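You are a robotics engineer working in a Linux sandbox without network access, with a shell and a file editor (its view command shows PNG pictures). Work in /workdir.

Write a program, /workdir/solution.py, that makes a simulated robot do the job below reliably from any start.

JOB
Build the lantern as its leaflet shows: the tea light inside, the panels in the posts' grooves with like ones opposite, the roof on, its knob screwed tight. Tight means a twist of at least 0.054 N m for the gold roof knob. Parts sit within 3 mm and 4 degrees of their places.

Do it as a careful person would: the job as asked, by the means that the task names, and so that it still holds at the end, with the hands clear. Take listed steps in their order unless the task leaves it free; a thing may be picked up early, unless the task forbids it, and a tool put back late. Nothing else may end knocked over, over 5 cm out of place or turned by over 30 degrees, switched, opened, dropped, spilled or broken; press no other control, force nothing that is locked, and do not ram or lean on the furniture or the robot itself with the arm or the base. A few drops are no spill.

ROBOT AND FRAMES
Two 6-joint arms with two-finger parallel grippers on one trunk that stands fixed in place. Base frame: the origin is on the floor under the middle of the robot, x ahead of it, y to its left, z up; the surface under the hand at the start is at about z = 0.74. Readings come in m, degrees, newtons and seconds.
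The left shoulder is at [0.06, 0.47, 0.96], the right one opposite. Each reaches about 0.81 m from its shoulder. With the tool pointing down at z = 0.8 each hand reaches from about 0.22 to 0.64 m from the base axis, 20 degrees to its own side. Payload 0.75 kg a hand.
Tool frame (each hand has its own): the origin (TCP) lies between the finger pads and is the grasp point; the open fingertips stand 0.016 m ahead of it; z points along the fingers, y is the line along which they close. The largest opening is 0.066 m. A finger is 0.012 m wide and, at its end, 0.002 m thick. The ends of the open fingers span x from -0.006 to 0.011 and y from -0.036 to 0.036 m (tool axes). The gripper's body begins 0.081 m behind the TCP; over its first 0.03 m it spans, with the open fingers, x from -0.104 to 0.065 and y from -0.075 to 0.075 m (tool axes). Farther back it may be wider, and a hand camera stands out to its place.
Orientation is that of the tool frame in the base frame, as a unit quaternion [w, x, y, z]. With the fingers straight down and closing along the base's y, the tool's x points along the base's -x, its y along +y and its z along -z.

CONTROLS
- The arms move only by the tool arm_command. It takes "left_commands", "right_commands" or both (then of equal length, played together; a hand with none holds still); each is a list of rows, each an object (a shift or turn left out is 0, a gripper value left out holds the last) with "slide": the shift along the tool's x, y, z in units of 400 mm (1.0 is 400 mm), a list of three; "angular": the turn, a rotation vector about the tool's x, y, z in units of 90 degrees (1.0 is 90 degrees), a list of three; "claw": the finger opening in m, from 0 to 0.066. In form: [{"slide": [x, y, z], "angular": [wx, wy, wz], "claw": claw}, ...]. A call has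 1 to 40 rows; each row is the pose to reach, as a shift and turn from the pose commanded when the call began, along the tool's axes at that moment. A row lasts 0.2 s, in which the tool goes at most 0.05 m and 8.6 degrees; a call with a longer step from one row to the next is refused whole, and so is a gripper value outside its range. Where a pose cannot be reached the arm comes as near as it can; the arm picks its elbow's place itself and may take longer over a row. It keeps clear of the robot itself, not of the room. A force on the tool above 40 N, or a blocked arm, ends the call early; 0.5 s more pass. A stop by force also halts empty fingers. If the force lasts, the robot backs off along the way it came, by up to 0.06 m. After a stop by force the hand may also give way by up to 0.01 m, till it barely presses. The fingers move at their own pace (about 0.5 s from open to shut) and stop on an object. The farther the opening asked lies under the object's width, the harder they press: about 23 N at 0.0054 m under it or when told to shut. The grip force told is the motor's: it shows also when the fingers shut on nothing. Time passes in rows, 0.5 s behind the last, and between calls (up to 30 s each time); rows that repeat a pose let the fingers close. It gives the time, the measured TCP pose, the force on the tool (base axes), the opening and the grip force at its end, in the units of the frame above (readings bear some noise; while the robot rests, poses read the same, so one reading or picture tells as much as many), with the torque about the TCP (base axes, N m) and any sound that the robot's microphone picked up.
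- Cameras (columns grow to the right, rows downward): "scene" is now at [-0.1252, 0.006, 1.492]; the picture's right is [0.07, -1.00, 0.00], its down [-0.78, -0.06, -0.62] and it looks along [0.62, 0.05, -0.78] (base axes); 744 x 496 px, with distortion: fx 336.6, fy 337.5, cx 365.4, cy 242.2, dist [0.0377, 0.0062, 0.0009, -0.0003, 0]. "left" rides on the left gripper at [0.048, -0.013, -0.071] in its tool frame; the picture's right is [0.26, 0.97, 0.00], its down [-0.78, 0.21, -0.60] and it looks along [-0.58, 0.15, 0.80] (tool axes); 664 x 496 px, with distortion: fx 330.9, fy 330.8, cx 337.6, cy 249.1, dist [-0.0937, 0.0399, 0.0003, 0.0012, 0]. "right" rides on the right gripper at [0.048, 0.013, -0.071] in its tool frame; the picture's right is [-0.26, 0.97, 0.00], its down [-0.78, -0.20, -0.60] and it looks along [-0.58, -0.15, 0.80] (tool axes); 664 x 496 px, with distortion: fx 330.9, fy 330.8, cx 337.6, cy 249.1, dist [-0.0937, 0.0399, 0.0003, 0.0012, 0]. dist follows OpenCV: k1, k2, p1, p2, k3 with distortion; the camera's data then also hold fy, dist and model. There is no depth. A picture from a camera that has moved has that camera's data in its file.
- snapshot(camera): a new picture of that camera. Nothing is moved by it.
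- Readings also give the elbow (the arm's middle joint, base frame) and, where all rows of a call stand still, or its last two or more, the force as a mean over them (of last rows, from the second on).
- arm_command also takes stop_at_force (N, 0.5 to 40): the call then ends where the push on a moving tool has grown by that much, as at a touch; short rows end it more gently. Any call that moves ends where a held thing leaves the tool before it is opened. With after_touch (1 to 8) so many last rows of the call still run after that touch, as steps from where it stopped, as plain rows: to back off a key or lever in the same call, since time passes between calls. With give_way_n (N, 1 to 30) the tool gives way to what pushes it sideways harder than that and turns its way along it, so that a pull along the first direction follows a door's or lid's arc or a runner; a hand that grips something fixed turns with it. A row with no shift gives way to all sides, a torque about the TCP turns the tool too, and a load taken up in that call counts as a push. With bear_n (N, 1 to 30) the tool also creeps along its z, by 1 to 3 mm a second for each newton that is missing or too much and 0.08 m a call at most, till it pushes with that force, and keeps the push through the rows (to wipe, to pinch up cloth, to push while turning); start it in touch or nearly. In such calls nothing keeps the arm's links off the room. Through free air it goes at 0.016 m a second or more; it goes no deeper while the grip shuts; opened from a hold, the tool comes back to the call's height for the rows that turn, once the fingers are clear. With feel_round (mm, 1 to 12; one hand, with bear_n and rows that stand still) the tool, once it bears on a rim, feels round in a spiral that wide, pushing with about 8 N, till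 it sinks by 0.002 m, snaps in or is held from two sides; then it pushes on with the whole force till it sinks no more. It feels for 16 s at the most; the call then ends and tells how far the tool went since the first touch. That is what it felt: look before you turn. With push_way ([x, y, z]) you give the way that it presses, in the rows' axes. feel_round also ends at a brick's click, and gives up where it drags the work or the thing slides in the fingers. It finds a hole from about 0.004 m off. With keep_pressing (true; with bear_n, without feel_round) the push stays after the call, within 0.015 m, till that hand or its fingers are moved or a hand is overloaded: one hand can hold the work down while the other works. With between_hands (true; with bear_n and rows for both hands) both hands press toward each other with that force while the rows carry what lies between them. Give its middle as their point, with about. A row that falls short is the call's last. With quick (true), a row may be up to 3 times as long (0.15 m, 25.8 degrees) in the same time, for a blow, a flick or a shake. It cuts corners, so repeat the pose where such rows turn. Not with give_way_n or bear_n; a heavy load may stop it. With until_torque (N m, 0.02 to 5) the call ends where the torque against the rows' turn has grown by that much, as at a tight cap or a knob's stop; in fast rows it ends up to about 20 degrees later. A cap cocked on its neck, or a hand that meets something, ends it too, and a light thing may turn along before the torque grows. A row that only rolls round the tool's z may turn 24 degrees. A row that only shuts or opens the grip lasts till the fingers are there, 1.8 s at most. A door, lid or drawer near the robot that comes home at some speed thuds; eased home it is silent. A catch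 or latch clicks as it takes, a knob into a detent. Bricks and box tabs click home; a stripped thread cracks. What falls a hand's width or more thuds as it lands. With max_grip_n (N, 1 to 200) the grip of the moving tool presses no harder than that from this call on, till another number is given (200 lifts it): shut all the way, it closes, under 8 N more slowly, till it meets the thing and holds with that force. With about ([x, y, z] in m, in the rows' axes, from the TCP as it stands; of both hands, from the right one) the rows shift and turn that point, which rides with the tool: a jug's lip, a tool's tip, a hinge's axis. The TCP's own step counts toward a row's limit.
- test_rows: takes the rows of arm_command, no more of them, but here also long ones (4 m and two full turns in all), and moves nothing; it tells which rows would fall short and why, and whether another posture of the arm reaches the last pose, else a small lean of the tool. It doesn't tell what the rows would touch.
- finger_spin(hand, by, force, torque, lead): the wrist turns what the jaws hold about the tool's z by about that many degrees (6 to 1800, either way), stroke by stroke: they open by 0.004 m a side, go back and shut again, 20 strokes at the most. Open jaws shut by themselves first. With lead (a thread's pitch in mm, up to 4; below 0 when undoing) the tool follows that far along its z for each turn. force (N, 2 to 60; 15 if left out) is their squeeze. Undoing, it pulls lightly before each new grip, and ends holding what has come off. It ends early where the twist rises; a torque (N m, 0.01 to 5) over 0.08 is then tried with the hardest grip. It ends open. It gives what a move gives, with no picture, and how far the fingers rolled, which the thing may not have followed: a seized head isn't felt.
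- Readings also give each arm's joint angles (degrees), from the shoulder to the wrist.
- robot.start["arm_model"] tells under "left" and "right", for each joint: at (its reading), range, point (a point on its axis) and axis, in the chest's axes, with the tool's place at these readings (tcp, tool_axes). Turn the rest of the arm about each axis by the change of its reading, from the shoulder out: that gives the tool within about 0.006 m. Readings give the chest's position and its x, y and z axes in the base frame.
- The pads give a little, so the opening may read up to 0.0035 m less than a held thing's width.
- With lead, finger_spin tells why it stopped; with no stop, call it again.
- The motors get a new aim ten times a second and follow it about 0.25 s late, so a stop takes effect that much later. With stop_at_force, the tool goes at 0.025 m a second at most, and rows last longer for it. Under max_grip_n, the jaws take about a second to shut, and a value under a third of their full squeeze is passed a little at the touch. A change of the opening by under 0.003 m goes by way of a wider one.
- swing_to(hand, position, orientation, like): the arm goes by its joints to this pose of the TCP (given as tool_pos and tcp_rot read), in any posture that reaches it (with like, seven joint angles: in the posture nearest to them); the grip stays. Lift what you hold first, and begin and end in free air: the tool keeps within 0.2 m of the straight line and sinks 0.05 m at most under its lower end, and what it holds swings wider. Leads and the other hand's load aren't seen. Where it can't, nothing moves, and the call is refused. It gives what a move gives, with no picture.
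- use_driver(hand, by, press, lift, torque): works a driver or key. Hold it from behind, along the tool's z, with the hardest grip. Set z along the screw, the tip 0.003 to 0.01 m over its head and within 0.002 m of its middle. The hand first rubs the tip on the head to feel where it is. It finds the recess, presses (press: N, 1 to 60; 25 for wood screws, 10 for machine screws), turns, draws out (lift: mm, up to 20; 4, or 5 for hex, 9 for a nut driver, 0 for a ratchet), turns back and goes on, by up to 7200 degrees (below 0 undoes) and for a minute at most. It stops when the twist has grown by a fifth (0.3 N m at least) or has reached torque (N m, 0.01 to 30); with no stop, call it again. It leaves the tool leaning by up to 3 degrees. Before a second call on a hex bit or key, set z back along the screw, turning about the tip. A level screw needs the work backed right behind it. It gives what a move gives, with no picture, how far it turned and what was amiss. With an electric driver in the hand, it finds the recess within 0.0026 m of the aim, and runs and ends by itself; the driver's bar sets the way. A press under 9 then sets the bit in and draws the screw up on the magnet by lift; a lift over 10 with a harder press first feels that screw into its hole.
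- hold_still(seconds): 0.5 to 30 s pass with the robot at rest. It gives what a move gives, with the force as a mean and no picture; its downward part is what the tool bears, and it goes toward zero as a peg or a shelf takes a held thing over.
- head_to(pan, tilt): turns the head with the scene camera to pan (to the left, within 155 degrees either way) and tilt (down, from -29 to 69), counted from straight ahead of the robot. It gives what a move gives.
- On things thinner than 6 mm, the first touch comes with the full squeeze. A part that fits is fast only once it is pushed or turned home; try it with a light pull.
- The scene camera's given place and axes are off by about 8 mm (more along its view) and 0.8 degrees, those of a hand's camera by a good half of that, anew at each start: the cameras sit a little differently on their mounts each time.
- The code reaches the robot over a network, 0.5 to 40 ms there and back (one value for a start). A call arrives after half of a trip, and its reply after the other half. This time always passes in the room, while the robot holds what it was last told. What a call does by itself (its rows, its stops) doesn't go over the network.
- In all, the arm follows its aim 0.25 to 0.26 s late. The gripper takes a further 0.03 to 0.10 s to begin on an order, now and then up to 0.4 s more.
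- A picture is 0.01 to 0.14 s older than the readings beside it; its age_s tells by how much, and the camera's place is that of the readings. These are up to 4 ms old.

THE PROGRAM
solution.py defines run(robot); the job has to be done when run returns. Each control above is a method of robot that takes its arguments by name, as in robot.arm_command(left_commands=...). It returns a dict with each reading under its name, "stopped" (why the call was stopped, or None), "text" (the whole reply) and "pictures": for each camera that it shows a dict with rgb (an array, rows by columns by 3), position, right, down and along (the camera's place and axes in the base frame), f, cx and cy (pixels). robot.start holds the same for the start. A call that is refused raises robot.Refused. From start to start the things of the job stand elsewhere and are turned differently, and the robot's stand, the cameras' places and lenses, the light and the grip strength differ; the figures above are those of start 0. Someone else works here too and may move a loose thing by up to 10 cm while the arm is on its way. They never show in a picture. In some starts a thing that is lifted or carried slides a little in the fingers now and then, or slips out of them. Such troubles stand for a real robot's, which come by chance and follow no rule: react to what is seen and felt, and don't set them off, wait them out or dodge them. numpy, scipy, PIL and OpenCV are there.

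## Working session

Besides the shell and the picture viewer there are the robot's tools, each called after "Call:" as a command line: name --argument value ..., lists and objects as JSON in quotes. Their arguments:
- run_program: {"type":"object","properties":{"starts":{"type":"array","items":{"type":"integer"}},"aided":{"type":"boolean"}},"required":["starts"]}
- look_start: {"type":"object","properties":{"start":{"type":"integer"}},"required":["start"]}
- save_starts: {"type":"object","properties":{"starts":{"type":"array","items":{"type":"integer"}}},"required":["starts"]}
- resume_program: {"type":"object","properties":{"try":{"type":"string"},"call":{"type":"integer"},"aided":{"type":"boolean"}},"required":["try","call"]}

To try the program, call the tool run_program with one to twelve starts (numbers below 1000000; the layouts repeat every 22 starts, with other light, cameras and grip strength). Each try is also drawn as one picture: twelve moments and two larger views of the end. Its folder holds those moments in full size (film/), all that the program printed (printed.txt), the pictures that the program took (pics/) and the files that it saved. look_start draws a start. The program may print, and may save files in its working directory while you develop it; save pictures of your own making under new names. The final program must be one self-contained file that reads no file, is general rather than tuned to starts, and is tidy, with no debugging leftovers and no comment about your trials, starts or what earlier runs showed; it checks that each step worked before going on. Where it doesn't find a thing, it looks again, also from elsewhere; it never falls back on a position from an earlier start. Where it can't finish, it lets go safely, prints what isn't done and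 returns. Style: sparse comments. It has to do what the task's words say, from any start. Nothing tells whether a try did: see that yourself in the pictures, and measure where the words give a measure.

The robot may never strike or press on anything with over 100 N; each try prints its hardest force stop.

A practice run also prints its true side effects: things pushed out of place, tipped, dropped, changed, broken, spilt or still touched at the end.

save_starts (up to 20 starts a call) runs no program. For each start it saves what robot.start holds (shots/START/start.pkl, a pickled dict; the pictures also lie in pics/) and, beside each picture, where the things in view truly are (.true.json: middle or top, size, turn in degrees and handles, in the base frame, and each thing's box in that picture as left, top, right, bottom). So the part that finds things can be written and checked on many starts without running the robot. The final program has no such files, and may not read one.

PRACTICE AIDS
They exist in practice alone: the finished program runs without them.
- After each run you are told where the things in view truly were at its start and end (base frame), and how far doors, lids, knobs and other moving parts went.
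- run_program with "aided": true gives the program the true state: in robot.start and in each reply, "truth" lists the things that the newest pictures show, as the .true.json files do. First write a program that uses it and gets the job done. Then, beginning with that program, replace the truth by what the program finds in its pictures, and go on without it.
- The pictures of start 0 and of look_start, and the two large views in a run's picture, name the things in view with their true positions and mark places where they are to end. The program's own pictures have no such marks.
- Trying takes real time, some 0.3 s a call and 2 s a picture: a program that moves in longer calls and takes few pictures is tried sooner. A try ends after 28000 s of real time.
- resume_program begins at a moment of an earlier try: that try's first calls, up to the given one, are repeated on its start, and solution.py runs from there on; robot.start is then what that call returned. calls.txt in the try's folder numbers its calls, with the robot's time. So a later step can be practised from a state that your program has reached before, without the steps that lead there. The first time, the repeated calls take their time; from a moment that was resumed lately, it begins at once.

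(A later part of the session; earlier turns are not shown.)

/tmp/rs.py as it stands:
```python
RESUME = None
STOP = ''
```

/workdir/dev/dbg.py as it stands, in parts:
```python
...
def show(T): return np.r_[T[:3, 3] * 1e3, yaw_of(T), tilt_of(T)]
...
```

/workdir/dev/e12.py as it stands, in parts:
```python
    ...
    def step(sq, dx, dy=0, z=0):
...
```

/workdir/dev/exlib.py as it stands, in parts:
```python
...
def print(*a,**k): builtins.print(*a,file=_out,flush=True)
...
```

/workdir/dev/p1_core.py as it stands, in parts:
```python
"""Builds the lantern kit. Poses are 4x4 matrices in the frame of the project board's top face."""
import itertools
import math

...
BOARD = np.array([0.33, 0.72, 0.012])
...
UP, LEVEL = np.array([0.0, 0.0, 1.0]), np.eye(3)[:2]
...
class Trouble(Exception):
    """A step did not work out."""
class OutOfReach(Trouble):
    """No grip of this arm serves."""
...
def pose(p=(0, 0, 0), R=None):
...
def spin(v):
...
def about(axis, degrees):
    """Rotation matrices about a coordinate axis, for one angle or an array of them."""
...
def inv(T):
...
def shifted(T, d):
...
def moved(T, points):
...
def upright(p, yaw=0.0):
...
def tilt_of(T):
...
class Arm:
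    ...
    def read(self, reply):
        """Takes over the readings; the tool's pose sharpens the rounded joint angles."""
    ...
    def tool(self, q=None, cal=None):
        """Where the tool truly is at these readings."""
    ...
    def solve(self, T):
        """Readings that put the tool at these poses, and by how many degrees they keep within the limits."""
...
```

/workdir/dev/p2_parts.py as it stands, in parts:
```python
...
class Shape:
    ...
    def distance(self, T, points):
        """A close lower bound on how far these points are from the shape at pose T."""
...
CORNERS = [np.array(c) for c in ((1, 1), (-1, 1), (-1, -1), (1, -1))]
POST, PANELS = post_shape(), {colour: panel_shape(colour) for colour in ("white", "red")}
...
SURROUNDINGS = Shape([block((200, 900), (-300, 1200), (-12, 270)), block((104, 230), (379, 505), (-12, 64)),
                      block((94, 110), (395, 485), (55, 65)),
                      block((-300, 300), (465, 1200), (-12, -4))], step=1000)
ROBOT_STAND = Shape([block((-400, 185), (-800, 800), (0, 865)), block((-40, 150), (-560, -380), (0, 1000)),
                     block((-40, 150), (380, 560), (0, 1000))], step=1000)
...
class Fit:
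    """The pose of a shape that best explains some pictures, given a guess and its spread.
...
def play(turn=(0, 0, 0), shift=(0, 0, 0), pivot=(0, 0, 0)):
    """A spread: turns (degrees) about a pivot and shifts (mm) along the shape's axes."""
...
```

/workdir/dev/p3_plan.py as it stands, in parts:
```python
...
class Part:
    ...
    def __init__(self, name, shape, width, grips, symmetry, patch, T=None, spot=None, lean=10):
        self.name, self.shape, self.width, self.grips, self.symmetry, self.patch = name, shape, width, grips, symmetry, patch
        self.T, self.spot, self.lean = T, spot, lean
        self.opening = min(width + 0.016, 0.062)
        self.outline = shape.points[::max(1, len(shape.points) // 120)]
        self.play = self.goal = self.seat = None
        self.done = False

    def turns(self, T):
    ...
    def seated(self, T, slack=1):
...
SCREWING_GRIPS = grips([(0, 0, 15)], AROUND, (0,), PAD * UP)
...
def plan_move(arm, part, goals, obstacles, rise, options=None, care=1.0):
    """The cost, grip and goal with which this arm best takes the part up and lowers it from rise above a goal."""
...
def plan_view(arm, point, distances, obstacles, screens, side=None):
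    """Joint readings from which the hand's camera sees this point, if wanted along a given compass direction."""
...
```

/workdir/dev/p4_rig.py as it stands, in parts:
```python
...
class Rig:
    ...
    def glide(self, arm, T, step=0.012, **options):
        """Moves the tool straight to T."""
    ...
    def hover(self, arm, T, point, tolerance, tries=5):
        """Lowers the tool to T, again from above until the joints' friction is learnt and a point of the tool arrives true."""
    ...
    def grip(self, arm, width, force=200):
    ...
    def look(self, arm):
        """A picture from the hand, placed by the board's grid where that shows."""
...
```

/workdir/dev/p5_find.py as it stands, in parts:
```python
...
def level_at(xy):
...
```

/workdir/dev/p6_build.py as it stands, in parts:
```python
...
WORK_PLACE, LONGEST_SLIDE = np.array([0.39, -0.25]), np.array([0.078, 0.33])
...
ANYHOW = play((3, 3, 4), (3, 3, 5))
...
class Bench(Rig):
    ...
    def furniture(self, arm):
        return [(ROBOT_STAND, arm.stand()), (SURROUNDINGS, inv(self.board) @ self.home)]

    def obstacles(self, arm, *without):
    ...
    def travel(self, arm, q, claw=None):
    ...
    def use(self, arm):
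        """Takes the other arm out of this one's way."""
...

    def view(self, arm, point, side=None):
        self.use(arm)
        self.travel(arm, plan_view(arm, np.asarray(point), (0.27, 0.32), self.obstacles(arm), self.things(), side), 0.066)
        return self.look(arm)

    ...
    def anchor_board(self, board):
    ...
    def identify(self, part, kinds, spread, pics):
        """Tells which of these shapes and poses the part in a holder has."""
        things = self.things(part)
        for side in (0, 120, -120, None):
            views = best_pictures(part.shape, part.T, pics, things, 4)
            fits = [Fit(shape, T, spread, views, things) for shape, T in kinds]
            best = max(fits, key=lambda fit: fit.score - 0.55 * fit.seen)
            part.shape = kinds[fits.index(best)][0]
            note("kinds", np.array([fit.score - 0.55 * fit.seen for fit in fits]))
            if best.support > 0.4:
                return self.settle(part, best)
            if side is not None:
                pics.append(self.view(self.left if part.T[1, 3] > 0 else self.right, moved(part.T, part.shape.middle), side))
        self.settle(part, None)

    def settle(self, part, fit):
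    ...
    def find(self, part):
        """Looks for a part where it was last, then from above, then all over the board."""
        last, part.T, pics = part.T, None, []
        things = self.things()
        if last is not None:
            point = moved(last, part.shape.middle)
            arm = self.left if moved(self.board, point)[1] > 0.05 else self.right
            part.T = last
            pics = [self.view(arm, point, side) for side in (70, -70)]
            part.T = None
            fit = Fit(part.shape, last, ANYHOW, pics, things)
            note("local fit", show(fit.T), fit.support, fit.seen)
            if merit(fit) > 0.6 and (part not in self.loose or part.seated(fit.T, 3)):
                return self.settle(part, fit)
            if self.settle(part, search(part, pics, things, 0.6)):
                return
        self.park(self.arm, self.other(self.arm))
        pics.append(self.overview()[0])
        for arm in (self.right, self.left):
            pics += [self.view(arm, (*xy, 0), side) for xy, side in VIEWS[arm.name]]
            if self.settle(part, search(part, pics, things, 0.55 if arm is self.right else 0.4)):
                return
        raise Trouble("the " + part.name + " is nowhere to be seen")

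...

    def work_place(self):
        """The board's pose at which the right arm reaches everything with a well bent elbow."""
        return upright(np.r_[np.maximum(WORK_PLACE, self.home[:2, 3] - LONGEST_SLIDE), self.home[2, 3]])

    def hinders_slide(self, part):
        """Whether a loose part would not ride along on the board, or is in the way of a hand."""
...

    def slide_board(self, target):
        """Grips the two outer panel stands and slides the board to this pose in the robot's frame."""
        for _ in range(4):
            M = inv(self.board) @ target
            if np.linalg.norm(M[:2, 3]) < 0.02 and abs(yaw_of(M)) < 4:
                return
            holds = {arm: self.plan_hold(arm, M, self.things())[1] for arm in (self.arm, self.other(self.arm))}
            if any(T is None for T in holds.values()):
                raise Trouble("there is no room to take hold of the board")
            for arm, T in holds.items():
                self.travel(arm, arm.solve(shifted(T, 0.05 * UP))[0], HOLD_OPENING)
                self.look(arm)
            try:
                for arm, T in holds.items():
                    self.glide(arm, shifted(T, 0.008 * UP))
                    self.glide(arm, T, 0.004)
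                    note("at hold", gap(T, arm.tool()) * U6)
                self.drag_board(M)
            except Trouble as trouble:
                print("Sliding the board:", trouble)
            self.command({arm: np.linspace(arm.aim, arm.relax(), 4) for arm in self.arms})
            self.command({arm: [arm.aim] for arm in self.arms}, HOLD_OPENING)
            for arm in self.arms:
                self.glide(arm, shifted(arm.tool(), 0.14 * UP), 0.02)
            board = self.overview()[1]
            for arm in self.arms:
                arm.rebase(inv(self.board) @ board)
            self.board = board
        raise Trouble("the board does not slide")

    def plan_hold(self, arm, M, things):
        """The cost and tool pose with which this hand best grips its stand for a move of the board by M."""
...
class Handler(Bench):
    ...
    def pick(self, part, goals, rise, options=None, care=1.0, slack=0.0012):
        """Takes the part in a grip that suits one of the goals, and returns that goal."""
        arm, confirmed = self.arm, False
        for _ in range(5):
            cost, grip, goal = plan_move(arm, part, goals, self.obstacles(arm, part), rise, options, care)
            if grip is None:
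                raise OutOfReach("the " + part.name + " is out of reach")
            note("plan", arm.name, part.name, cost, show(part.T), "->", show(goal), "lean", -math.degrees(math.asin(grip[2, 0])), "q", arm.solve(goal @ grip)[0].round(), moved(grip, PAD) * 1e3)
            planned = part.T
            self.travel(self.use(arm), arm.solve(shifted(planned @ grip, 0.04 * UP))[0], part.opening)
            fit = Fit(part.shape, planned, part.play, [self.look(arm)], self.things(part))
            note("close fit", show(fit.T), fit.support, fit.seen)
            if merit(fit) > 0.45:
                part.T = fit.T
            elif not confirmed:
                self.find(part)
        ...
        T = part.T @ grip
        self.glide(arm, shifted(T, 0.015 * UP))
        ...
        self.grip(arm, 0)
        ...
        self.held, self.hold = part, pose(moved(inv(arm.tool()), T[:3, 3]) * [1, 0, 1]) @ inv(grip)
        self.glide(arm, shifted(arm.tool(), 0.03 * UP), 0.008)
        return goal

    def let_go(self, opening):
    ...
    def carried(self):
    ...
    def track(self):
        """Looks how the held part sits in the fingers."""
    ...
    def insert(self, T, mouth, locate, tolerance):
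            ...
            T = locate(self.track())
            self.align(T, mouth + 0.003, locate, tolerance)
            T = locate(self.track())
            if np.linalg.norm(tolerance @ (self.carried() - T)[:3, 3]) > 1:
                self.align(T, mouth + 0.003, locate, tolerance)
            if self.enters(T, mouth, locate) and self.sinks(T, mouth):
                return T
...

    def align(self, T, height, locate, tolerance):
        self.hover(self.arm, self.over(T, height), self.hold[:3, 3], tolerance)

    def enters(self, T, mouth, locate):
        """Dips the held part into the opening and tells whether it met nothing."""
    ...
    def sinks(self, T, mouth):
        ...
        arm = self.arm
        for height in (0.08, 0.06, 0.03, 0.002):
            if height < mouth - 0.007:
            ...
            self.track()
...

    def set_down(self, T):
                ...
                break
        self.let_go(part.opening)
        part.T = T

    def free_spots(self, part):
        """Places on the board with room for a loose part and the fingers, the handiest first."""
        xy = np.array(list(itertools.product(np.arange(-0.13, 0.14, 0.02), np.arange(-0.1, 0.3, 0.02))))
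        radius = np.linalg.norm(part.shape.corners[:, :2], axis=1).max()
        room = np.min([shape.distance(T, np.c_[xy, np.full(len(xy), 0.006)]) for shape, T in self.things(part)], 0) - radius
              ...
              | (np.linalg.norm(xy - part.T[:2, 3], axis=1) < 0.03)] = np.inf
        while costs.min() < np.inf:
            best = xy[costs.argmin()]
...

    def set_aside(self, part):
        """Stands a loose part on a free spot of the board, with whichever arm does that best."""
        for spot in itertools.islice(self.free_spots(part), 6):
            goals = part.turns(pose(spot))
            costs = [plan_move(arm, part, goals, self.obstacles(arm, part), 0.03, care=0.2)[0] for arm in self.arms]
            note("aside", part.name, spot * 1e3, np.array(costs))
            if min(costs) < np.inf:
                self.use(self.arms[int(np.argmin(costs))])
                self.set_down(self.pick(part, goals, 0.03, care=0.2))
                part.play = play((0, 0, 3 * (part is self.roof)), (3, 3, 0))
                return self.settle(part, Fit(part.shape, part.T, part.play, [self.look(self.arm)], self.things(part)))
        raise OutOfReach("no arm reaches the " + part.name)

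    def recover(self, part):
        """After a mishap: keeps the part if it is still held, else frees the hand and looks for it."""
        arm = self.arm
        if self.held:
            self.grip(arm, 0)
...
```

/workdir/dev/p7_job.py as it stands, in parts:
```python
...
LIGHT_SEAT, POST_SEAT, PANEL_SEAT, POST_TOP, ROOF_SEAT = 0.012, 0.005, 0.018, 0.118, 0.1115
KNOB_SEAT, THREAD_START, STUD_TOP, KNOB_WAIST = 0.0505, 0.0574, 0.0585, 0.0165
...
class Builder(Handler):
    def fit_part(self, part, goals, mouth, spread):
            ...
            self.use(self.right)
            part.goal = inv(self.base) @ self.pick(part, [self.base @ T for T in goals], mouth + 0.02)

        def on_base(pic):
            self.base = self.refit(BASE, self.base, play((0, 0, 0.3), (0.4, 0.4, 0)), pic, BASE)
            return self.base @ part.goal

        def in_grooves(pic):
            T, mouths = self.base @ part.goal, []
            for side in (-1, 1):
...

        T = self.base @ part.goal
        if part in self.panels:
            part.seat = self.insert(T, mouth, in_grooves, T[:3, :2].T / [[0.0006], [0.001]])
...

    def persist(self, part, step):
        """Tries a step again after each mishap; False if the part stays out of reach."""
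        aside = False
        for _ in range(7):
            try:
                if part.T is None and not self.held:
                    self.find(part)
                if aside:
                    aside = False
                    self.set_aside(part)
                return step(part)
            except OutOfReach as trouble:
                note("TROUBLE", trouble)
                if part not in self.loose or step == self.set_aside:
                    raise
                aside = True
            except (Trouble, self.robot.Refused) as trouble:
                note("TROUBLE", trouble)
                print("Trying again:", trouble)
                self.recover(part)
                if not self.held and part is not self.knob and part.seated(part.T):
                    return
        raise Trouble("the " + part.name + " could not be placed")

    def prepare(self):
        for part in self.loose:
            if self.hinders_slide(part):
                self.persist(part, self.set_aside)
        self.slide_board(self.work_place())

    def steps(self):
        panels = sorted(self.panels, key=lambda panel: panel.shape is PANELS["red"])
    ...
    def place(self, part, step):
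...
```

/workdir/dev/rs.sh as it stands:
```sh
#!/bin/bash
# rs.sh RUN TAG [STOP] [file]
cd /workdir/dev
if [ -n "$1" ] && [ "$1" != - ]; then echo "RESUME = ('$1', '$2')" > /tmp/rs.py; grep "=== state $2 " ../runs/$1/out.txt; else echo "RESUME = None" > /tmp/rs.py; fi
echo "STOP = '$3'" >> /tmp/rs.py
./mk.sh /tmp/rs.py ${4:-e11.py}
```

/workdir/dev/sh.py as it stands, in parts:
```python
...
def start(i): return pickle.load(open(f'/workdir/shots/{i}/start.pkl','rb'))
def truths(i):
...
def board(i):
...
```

```bash
cd /workdir/dev; python3 - <<'EOF'
s=open('p6_build.py').read()
def rep(a,b,c=1):
    global s
    assert s.count(a)>=1,a
    s=s.replace(a,b)
rep('''    def view(self, arm, point, side=None):
        self.use(arm)
        self.travel(arm, plan_view(arm, np.asarray(point), (0.27, 0.32), self.obstacles(arm), self.things(), side), 0.066)''','''    def view(self, arm, point, side, *wanted):
        self.use(arm)
        self.travel(arm, plan_view(arm, np.asarray(point), (0.27, 0.32), self.obstacles(arm), self.things(*wanted), side), 0.066)''')
rep("moved(part.T, part.shape.middle), side))","moved(part.T, part.shape.middle), side, part))")
rep('''        last, part.T, pics = part.T, None, []
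        things = self.things()
        if last is not None:
            point = moved(last, part.shape.middle)
            arm = self.left if moved(self.board, point)[1] > 0.05 else self.right
            part.T = last
            pics = [self.view(arm, point, side) for side in (70, -70)]
            part.T = None
            fit = Fit(part.shape, last, ANYHOW, pics, things)
''','''        things, pics = self.things(part), []
        if part.T is not None:
            point = moved(part.T, part.shape.middle)
            arm = self.left if moved(self.board, point)[1] > 0.05 else self.right
            pics = [self.view(arm, point, side, part) for side in (70, -70)]
            fit = Fit(part.shape, part.T, ANYHOW, pics, things)
''')
rep('''            self.align(T, mouth + 0.003, locate, tolerance)
            T = locate(self.track())
            if np.linalg.norm(tolerance @ (self.carried() - T)[:3, 3]) > 1:
                self.align(T, mouth + 0.003, locate, tolerance)
''','''            self.hover(self.arm, self.over(T, mouth + 0.003), self.hold[:3, 3], tolerance)
            T = locate(self.track())
            if np.linalg.norm(tolerance @ (self.carried() - T)[:3, 3]) > 1:
                self.hover(self.arm, self.over(T, mouth + 0.003), self.hold[:3, 3], tolerance)
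''')
rep('''    def align(self, T, height, locate, tolerance):
        self.hover(self.arm, self.over(T, height), self.hold[:3, 3], tolerance)

''','')
rep("for height in (0.08, 0.06, 0.03, 0.002):","for height in (0.08, 0.06, 0.04, 0.02, 0.01, 0.002):")
old=s[s.index('    def set_aside(self, part):'):s.index('    def recover(self, part):')]
rep(old,'''    def set_aside(self, part):
        """Stands a loose part on a free spot of the board, with whichever arm does that best."""
        for spot in () if self.held else itertools.islice(self.free_spots(part), 6):
            goals = part.turns(pose(spot))
            costs = [plan_move(arm, part, goals, self.obstacles(arm, part), 0.03, care=0.2)[0] for arm in self.arms]
            note("aside", part.name, spot * 1e3, np.array(costs))
            if min(costs) < np.inf:
                self.use(self.arms[int(np.argmin(costs))])
                self.pick(part, goals, 0.03, care=0.2)
                break
        if not self.held:
            raise OutOfReach("no arm reaches the " + part.name)
        self.set_down(part.goal)
        spread = play((0, 0, 3 * (part is self.roof)), (3, 3, 0))
        self.settle(part, Fit(part.shape, part.goal, spread, [self.look(self.arm)], self.things(part)))

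''')
rep('''        self.let_go(part.opening)
        part.T = T
''','''        self.let_go(part.opening)
''')
rep('''"""Takes the part in a grip that suits one of the goals, and returns that goal."""''','''"""Takes the part in a grip that suits one of the goals, which becomes the part's goal."""''')
rep("cost, grip, goal = plan_move(arm, part, goals, self.obstacles(arm, part), rise, options, care)","cost, grip, part.goal = plan_move(arm, part, goals, self.obstacles(arm, part), rise, options, care)")
rep('''"->", show(goal), "lean", -math.degrees(math.asin(grip[2, 0])), "q", arm.solve(goal @ grip)''','''"->", show(part.goal), "lean", -math.degrees(math.asin(grip[2, 0])), "q", arm.solve(part.goal @ grip)''')
rep('''        self.glide(arm, shifted(arm.tool(), 0.03 * UP), 0.008)
        return goal
''','''        part.origin = part.T
        self.glide(arm, shifted(arm.tool(), 0.03 * UP), 0.008)
''')
open('p6_build.py','w').write(s)
s=open('p7_job.py').read()
rep('''            part.goal = inv(self.base) @ self.pick(part, [self.base @ T for T in goals], mouth + 0.02)
''','''            self.pick(part, [self.base @ T for T in goals], mouth + 0.02)
        goal = min(goals, key=lambda T: np.abs(self.base @ T - part.goal).max())
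''')
rep("return self.base @ part.goal","return self.base @ goal")
rep("T, mouths = self.base @ part.goal, []","T, mouths = self.base @ goal, []")
rep("        T = self.base @ part.goal\n","        T = self.base @ goal\n")
old=s[s.index('    def persist(self, part, step):'):s.index('    def prepare(self):')]
rep(old,'''    def persist(self, part, step):
        """Tries a step again after each mishap; a loose part that is out of reach is first moved."""
        mishap = awkward = False
        for _ in range(8):
            try:
                if mishap:
                    self.recover(part)
                    mishap = False
                    if not self.held and part is not self.knob and part.seated(part.T):
                        return
                if awkward:
                    self.set_aside(part)
                    awkward = False
                return step(part)
            except OutOfReach as trouble:
                note("TROUBLE", trouble)
                if awkward or part not in self.loose:
                    raise
                awkward = True
            except (Trouble, self.robot.Refused) as trouble:
                note("TROUBLE", trouble)
                print("Trying again:", trouble)
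                mishap = True
        raise Trouble("the " + part.name + " could not be placed")

''')
open('p7_job.py','w').write(s)
s=open('p3_plan.py').read()
rep("self.play = self.goal = self.seat = None","self.play = self.origin = self.goal = self.seat = None")
open('p3_plan.py','w').write(s)
EOF
cat > t_stage.py <<'EOF'
exec(open('sh.py').read())
import time
def note(*a): pass
def make(i):
    class R: pass
    r=R(); r.start=start(i); b=Builder(r); B=board(i); b.anchor_board(upright(B))
    for part,n in ((b.roof,'lantern roof'),(b.light,'tea light'),(b.knob,'knob')):
        t=[t for t in truths(i) if n in t['name']]
        if not t: print('  no truth',n); continue
        t=t[0]; c=np.array(t['centre'])-B
        R=about(2,t['yaw'])
        if t['tilt']>1:
            over=np.abs(c[:2])-BOARD[:2]/2; d=np.r_[np.sign(c[:2])*(over==over.max()),0]
            R=spin(np.cross(UP,d)*math.radians(t['tilt']))@R
        part.T=pose(c-R@part.shape.middle,R)
        if t['tilt']<=1: part.T[2,3]=level_at(c[:2])
    for k,p in enumerate(b.panels): p.shape=PANELS['white' if k<2 else 'red']
    return b
def aside(b,part):
    for spot in itertools.islice(b.free_spots(part),6):
        goals=part.turns(pose(spot)); r=[plan_move(a,part,goals,b.obstacles(a,part),0.03,care=0.2) for a in b.arms]
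        c=[x[0] for x in r]
        if min(c)<np.inf:
            k=int(np.argmin(c)); s=' %s %s->%s %s %.1f;'%(part.name,show(part.T).round(),(spot[:2]*1e3).round(),b.arms[k].name,c[k]); part.T=r[k][2]; return s
    return ' %s %s NO ASIDE;'%(part.name,show(part.T).round())
if __name__=='__main__':
  for i in map(int,sys.argv[1:]) if sys.argv[1:] else range(22):
    t0=time.time(); b=make(i); s='%d'%i
    for part in b.loose:
        if part.T is not None and b.hinders_slide(part): s+=aside(b,part)
    W=b.work_place(); M=inv(b.board)@W
    s+=' holds %s'%np.array([b.plan_hold(a,M,b.things())[0] for a in b.arms]).round(1)
    b.board=W
    for a in b.arms: a.told_stand=inv(W)
    def tryit(part,goals,rise,opt=None):
        global s
        if part.T is None: return
        c=plan_move(b.right,part,goals,b.obstacles(b.right,part),rise,opt)[0]
        if c==np.inf: s+=' LAZY'+aside(b,part); c=plan_move(b.right,part,goals,b.obstacles(b.right,part),rise,opt)[0]
        s+=' %s %.1f'%(part.name,c); part.T=goals[0]
    tryit(b.light,b.light.turns(b.base@pose(UP*LIGHT_SEAT)),0.026)
    for k,p in enumerate(b.posts): p.T=b.base@upright(np.r_[0.042*CORNERS[k],POST_SEAT],90*k)
    for k,p in enumerate(b.panels): p.T=b.base@upright((0,0,0),90*k)@pose((0.042,0,PANEL_SEAT))
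    tryit(b.roof,b.roof.turns(b.base@pose(UP*ROOF_SEAT)),0.0265)
    tryit(b.knob,b.knob.turns(b.roof.T@pose(UP*STUD_TOP)),0.02,SCREWING_GRIPS)
    print(s,'%.0fs'%(time.time()-t0),flush=True)
EOF
python3 t_stage.py
```

```text
0 holds [1.8 0.7] tea light 2.0 roof 2.0 knob 2.4 10s
1 holds [1.8 0.6] tea light 2.1 roof 1.9 LAZY knob [158. 110.   0. -53.   0.]->[-90.  60.] right 2.0; knob 2.2 11s
2 roof [ -72.  318.    0. -132.    0.]->[-90. 280.] left 0.7; tea light [157. 237.   0.  91.   0.] NO ASIDE; holds [1.8 0.6] LAZY tea light [157. 237.   0.  91.   0.] NO ASIDE; tea light inf roof 2.0 knob 2.2 10s
3 knob [164. -53.   0. -60.   0.] NO ASIDE; holds [1.8 0.6] tea light 1.9 roof 2.0 knob 2.7 8s
4 roof [-36. 321.   0.  93.   0.]->[-90. 180.] left 0.8; tea light [-171. -137.   -4.  124.   28.]->[-90.   0.] right 1.0; holds [2.  0.8] tea light 2.1 roof 2.1 knob 2.9 5s
5 roof [-72. 323.   0. -40.   0.]->[-90. 280.] left 0.7; holds [1.8 0.6] tea light 2.0 roof 2.0 LAZY knob [  -9. -114.    0.  -36.    0.]->[-90.  60.] right 0.7; knob 2.2 7s
6 tea light [-172.  224.   -4.   52.   27.]->[-90.   0.] left 1.0; holds [1.8 0.7] tea light 2.0 roof 2.1 knob 2.3 7s
7 roof [-114.  300.    0.   54.    0.]->[-90. 200.] left 0.7; holds [1.8 0.6] tea light 2.0 roof 1.9 knob 2.7 7s
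8 tea light [-174. -102.   -4. -173.   26.]->[-90.   0.] right 1.0; holds [1.8 0.7] tea light 2.0 roof 2.0 LAZY knob [  6. 117.   0. 137.   0.]->[-90.  60.] right 0.9; knob 2.3 7s
9 roof [-120.  257.    0.  -77.    0.]->[-90. 180.] left 0.7; holds [1.8 0.6] tea light 1.9 roof 1.9 knob 2.2 6s
10 knob [-186.   27.  -12. -175.    0.]->[-90.  60.] left 1.1; holds [2.  0.8] LAZY tea light [124. 339.   0. -52.   0.] NO ASIDE; tea light inf roof 2.3 knob 2.7 7s
11 holds [1.8 0.6] tea light 2.0 roof 2.0 knob 2.2 9s
12 roof [-123.   15.    0.  141.    0.]->[-90. 180.] right 1.2; holds [1.9 0.7] tea light 2.0 roof 1.9 knob 2.5 7s
13 roof [-68. 342.   0. -28.   0.] NO ASIDE; holds [1.9 0.7] tea light 2.1 roof 2.3 knob 2.4 7s
14 roof [ -26.  258.    0. -105.    0.]->[-70. 180.] left 0.7; knob [-162. -288.    0. -111.    0.]->[-90.  60.] right 1.3; holds [1.8 0.7] tea light 2.2 roof 2.0 knob 2.3 5s
15 roof [-129.  330.   -1. -176.    7.]->[-90. 180.] left 0.7; holds [1.8 0.6] LAZY tea light [ 118.  255.    0. -128.    0.] NO ASIDE; tea light inf roof 1.9 knob 2.2 9s
  no truth knob
16 roof [-113.  327.    0.   48.    0.]->[-90. 180.] left 0.7; holds [1.8 0.6] tea light 1.9 roof 1.9 4s
17 roof [-120.  291.    0.  -79.    0.]->[-90. 260.] left 0.7; holds [1.8 1.4] tea light 2.0 roof 1.9 knob 2.2 6s
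18 roof [-135.  319.   -1.  -90.    6.]->[-90. 280.] left 0.7; holds [1.8 0.7] tea light 2.0 roof 2.1 knob 2.5 6s
19 holds [1.8 0.6] tea light 1.9 roof 1.9 LAZY knob [   7. -125.    0.   93.    0.]->[-90.  60.] right 0.7; knob 2.2 10s
20 roof [-64. 342.   0. 115.   0.]->[-90. 180.] left 0.8; holds [1.9 0.8] tea light 2.0 roof 1.9 knob 2.3 7s
21 holds [2.6 1.1] LAZY tea light [120. 329.   0. -64.   0.]->[-90.  40.] left 2.8; tea light 1.9 roof 2.3 knob 2.2 10s
```

```bash
cd /workdir/dev; cat > x1.py <<'EOF'
exec(open('t_stage.py').read().rsplit("if __name__",1)[0])
np.set_printoptions(precision=1)
for i,name in ((2,'light'),(10,'light'),(15,'light'),(21,'light'),(13,'roof'),(3,'knob')):
    b=make(i); part=getattr(b,name); W=b.work_place(); H=b.home
    print(i,'home',H[:2,3]*1e3,'work',W[:2,3]*1e3,show(part.T))
    for x,y in ((H[0,3],H[1,3]),(W[0,3],H[1,3]),(W[0,3],H[1,3]-0.08),(W[0,3],H[1,3]-0.16),(W[0,3],W[1,3]),(W[0,3],W[1,3]-0.06)):
        b.board=upright((x,y,0.752))
        for a in b.arms: a.told_stand=inv(b.board)
        out=[]
        for spot in itertools.islice(b.free_spots(part),2):
            goals=part.turns(pose(spot)); out+=[plan_move(a,part,goals,b.obstacles(a,part),0.03,care=0.2)[0] for a in b.arms]
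        out+=[plan_move(a,part,[part.T],b.obstacles(a,part),0.03,care=0.2)[0] for a in b.arms]
        print('   ',round(x,3),round(y,3),np.array(out))
EOF
python3 x1.py
```

```text
2 home [450. -30.] work [ 390. -250.] [157. 237.   0.  91.   0.]
    0.45 -0.03 [inf inf inf inf inf inf]
    0.39 -0.03 [1.  inf 1.1 inf 1.1 inf]
    0.39 -0.11 [1.4 inf 1.6 inf 1.4 inf]
    0.39 -0.19 [2.4 inf inf inf 2.1 inf]
    0.39 -0.25 [inf inf inf inf inf inf]
    0.39 -0.31 [inf 2.9 inf 2.9 inf 3.7]
10 home [550. -30.] work [ 472. -250.] [124. 339.   0. -52.   0.]
    0.55 -0.03 [inf inf inf inf inf inf]
    0.472 -0.03 [1.1 inf 1.2 inf 1.  inf]
    0.472 -0.11 [1.5 inf 2.  inf 1.2 inf]
    0.472 -0.19 [2.9 inf inf inf 1.5 inf]
    0.472 -0.25 [inf inf inf inf 1.9 inf]
    0.472 -0.31 [inf inf inf inf 2.4 inf]
15 home [450.  20.] work [ 390. -250.] [ 118.  255.    0. -128.    0.]
    0.45 0.02 [1.7 inf 1.9 inf 1.7 inf]
    0.39 0.02 [0.9 inf 0.9 inf 0.9 inf]
    0.39 -0.06 [1.1 inf 1.3 inf 1.1 inf]
    0.39 -0.14 [2.  inf 2.4 inf 1.8 inf]
    0.39 -0.25 [inf inf inf inf inf inf]
    0.39 -0.31 [inf inf inf inf inf inf]
21 home [400.  70.] work [ 390. -250.] [120. 329.   0. -64.   0.]
    0.4 0.07 [1.9 inf 2.  inf 1.9 inf]
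    0.39 0.07 [0.8 inf 0.9 inf 0.8 inf]
    0.39 -0.01 [0.9 inf 0.9 inf 0.8 inf]
    0.39 -0.09 [1.  inf 1.2 inf 0.9 inf]
    0.39 -0.25 [inf inf inf inf 1.2 inf]
    0.39 -0.31 [inf inf inf inf 1.5 inf]
13 home [500. -80.] work [ 422. -250.] [-68. 342.   0. -28.   0.]
    0.5 -0.08 [0.7 inf]
    0.422 -0.08 [0.7 inf]
    0.422 -0.16 [0.7 2.8]
    0.422 -0.24 [0.8 1.5]
    0.422 -0.25 [0.8 1.4]
    0.422 -0.31 [0.9 1.1]
3 home [450. -30.] work [ 390. -250.] [164. -53.   0. -60.   0.]
    0.45 -0.03 [inf inf inf inf inf inf]
    0.39 -0.03 [inf 1.3 inf 1.2 inf 1.5]
    0.39 -0.11 [inf 1.  inf 1.  inf 1.1]
    0.39 -0.19 [inf 0.9 inf 0.9 inf 1. ]
    0.39 -0.25 [inf 0.8 inf 0.8 inf 0.9]
    0.39 -0.31 [inf 0.8 inf 0.8 inf 0.8]
```

```bash
cd /workdir/dev; python3 - <<'EOF'
def rep(a,b):
    global s
    assert s.count(a)>=1,a
    s=s.replace(a,b)
s=open('p1_core.py').read()
rep("import itertools\n","import copy\nimport itertools\n")
open('p1_core.py','w').write(s)
s=open('p6_build.py').read()
rep("(SURROUNDINGS, inv(self.board) @ self.home)]","(SURROUNDINGS, arm.told_stand @ self.home)]")
old=s[s.index('    def work_place(self):'):s.index('    def slide_board(self, target):')]
rep(old,'''    def work_place(self, across=1):
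        """The board's pose at which the right arm reaches everything with a well bent elbow."""
        way = np.maximum(WORK_PLACE - self.home[:2, 3], -LONGEST_SLIDE) * [1, across]
        return upright(self.home[:3, 3] + np.r_[way, 0])

    def hinders_slide(self, part):
        """Whether a loose part would not ride along on the board, or is in the way of a hand."""
        if tilt_of(part.T) > 3 or (np.abs(part.T[:2, 3]) > BOARD[:2] / 2 - 0.008).any() \\
                or ROBOT_STAND.distance(np.eye(4), moved(self.work_place() @ part.T, part.outline)).min() < 0.008:
            return True
        M, fixed = inv(self.board) @ self.work_place(), self.things(*self.loose)
        return any(self.plan_hold(arm, M, fixed + [(part.shape, part.T)])[0] > self.plan_hold(arm, M, fixed)[0] + 1.5
                   for arm in self.arms)

    def fetchable(self, part):
        """Whether the right arm will reach a loose part once the board is at the work place."""
        arm = copy.copy(self.right)
        arm.told_stand = inv(self.work_place())
        return plan_move(arm, part, part.turns(pose(np.r_[part.spot, 0])), self.obstacles(arm, part), 0.03, care=0.2)[0] < 2.5

''')
old=s[s.index('        radius = np.linalg.norm(part.shape.corners[:, :2]'):s.index('        while costs.min() < np.inf:')]
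rep(old,'''        points = part.outline + np.c_[xy, np.zeros(len(xy))][:, None]
        room = np.min([shape.distance(T, points).min(1) for shape, T in self.things(part)], 0)
        costs = np.linalg.norm(xy - part.spot, axis=1) + 4 * np.maximum(0.04 - room, 0)
        costs[(room < 0.008) | (np.abs(points[..., :2]) > BOARD[:2] / 2 + 0.004).any((1, 2))
              | (np.linalg.norm(xy - part.T[:2, 3], axis=1) < 0.03)] = np.inf
''')
rep('''    def recover(self, part):''','''    def bring_near(self, part):
        """Sets a part aside, if need be with the board pulled straight in so that both arms reach across it."""
        try:
            self.set_aside(part)
        except OutOfReach:
            self.slide_board(self.work_place(across=0))
            self.find(part)
            self.set_aside(part)

    def recover(self, part):''')
open('p6_build.py','w').write(s)
s=open('p7_job.py').read()
rep('''                    self.set_aside(part)
                    awkward = False
''','''                    self.bring_near(part)
                    self.slide_board(self.work_place())
                    awkward = False
''')
rep("if awkward or part not in self.loose:","if awkward or part not in self.loose or step == self.bring_near:")
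rep('''            if self.hinders_slide(part):
                self.persist(part, self.set_aside)
''','''            if self.hinders_slide(part) or part is self.light and not self.fetchable(part):
                try:
                    self.persist(part, self.bring_near)
                except OutOfReach as trouble:
                    print("Left where it is for now:", trouble)
''')
open('p7_job.py','w').write(s)
s=open('t_stage.py').read()
rep('''        if part.T is not None and b.hinders_slide(part): s+=aside(b,part)
''','''        if part.T is not None and (b.hinders_slide(part) or part is b.light and not b.fetchable(part)):
            r=aside(b,part)
            if 'NO' in r:
                b.board=b.work_place(0); s+=' HALF'
                for a in b.arms: a.told_stand=inv(b.board)
                r=aside(b,part)
            s+=r
''')
open('t_stage.py','w').write(s)
EOF
python3 t_stage.py
```

```text
0 holds [1.8 0.7] tea light 2.0 roof 2.0 knob 2.4 9s
1 HALF knob [158. 110.   0. -53.   0.]->[-90.  60.] left 3.3; holds [1.6 0.6] tea light 2.1 roof 1.9 knob 2.2 8s
2 HALF tea light [157. 237.   0.  91.   0.]->[-90.   0.] left 1.0; holds [0.6 0.6] tea light 1.9 roof 2.1 knob 2.2 11s
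3 HALF knob [164. -53.   0. -60.   0.]->[-70. 100.] right 1.3; holds [0.7 0.6] tea light 1.9 roof 2.0 knob 2.1 7s
4 tea light [-171. -137.   -4.  124.   28.]->[-90.   0.] right 1.0; holds [2.  0.8] tea light 2.1 roof 2.9 knob 2.9 6s
5 holds [1.8 0.6] tea light 2.0 roof 2.1 LAZY knob [  -9. -114.    0.  -36.    0.]->[-90.  60.] right 0.7; knob 2.2 9s
6 tea light [-172.  224.   -4.   52.   27.]->[-90.   0.] left 1.0; holds [1.8 0.7] tea light 2.0 roof 2.1 knob 2.3 7s
7 holds [1.8 0.6] tea light 2.0 roof 2.0 knob 2.7 9s
8 tea light [-174. -102.   -4. -173.   26.]->[-90.   0.] right 1.0; holds [1.8 0.7] tea light 2.0 roof 2.0 LAZY knob [  6. 117.   0. 137.   0.]->[-90.  60.] right 0.9; knob 2.3 8s
9 holds [1.8 0.6] tea light 1.9 roof 1.9 knob 2.2 9s
10 HALF tea light [124. 339.   0. -52.   0.]->[-90.   0.] left 1.1; knob [-186.   27.  -12. -175.    0.]->[-90.  80.] left 0.9; holds [0.7 0.7] tea light 2.1 roof 2.3 knob 2.8 9s
11 holds [1.8 0.6] tea light 2.0 roof 2.0 knob 2.2 9s
12 tea light [  37. -108.    0. -143.    0.]->[-70. 120.] right 1.0; holds [1.9 0.7] tea light 2.0 roof 1.9 knob 2.5 14s
13 holds [1.9 0.7] tea light 2.1 roof 2.3 knob 2.4 8s
14 roof [ -26.  258.    0. -105.    0.]->[-90. 180.] left 0.7; knob [-162. -288.    0. -111.    0.]->[-90.  60.] right 1.3; holds [1.8 0.7] tea light 2.2 roof 1.9 knob 2.3 6s
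15 roof [-129.  330.   -1. -176.    7.]->[-90. 180.] left 0.7; tea light [ 118.  255.    0. -128.    0.]->[-90.   0.] left 1.7; holds [1.8 0.6] tea light 1.9 roof 1.9 knob 2.2 8s
  no truth knob
16 holds [1.8 0.6] tea light 1.9 roof 2.1 6s
17 holds [1.8 1.4] tea light 2.0 roof 2.0 knob 2.2 9s
18 roof [-135.  319.   -1.  -90.    6.]->[-110.  180.] left 0.7; holds [1.8 0.7] tea light 2.0 roof 1.9 knob 2.5 7s
19 holds [1.8 0.6] tea light 1.9 roof 1.9 LAZY knob [   7. -125.    0.   93.    0.]->[-90.  60.] right 0.7; knob 2.2 9s
20 holds [1.9 0.8] tea light 2.0 roof 2.5 knob 2.3 8s
21 tea light [120. 329.   0. -64.   0.]->[-90.   0.] left 1.9; holds [2.6 1.1] tea light 1.9 roof 2.3 knob 2.2 9s
```

```bash
cd /workdir/dev; python3 - <<'EOF'
def rep(a,b):
    global s
    assert s.count(a)>=1,a
    s=s.replace(a,b)
s=open('p6_build.py').read()
old=s[s.index('    def fetchable(self, part):'):s.index('    def slide_board(self, target):')]
rep(old,'''    def fetchable(self, part, goals):
        """Whether the right arm can take a part to one of these goals once the board is at the work place."""
        arm = copy.copy(self.right)
        arm.told_stand = inv(self.work_place())
        return plan_move(arm, part, goals, self.obstacles(arm, part), 0.03)[0] < 4.5

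''')
open('p6_build.py','w').write(s)
s=open('p7_job.py').read()
rep("if awkward or part not in self.loose or step == self.bring_near:","if awkward or part not in self.loose or step in (self.set_aside, self.bring_near):")
old=s[s.index('    def prepare(self):'):s.index('    def steps(self):')]
rep(old,'''    def prepare(self):
        """Moves loose parts that lie awkwardly, and slides the board to the work place."""
        goals = self.light.turns(self.base @ pose(UP * LIGHT_SEAT))
        for step, part in itertools.product((self.set_aside, self.bring_near), self.loose):
            if self.hinders_slide(part) or part is self.light and not self.fetchable(part, goals):
                with contextlib.suppress(OutOfReach):
                    self.persist(part, step)
        self.slide_board(self.work_place())

''')
open('p7_job.py','w').write(s)
s=open('p1_core.py').read()
rep("import copy\n","import contextlib\nimport copy\n")
open('p1_core.py','w').write(s)
EOF
./rs.sh - -; python3 - <<'EOF'
import ast,builtins,symtable
src=open('/workdir/solution.py').read()
g={}; exec(compile(src,'s','exec'),g)
def walk(t):
    for s in t.get_symbols():
        if s.is_global() and s.is_referenced() and s.get_name() not in g and not hasattr(builtins,s.get_name()): print('undefined',s.get_name(),t.get_name())
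    for c in t.get_children(): walk(c)
walk(symtable.symtable(src,'s','exec'))
EOF
```

```text
undefined c top
undefined colour top
undefined k top
undefined x top
undefined y top
undefined globals_new reducer_override
```

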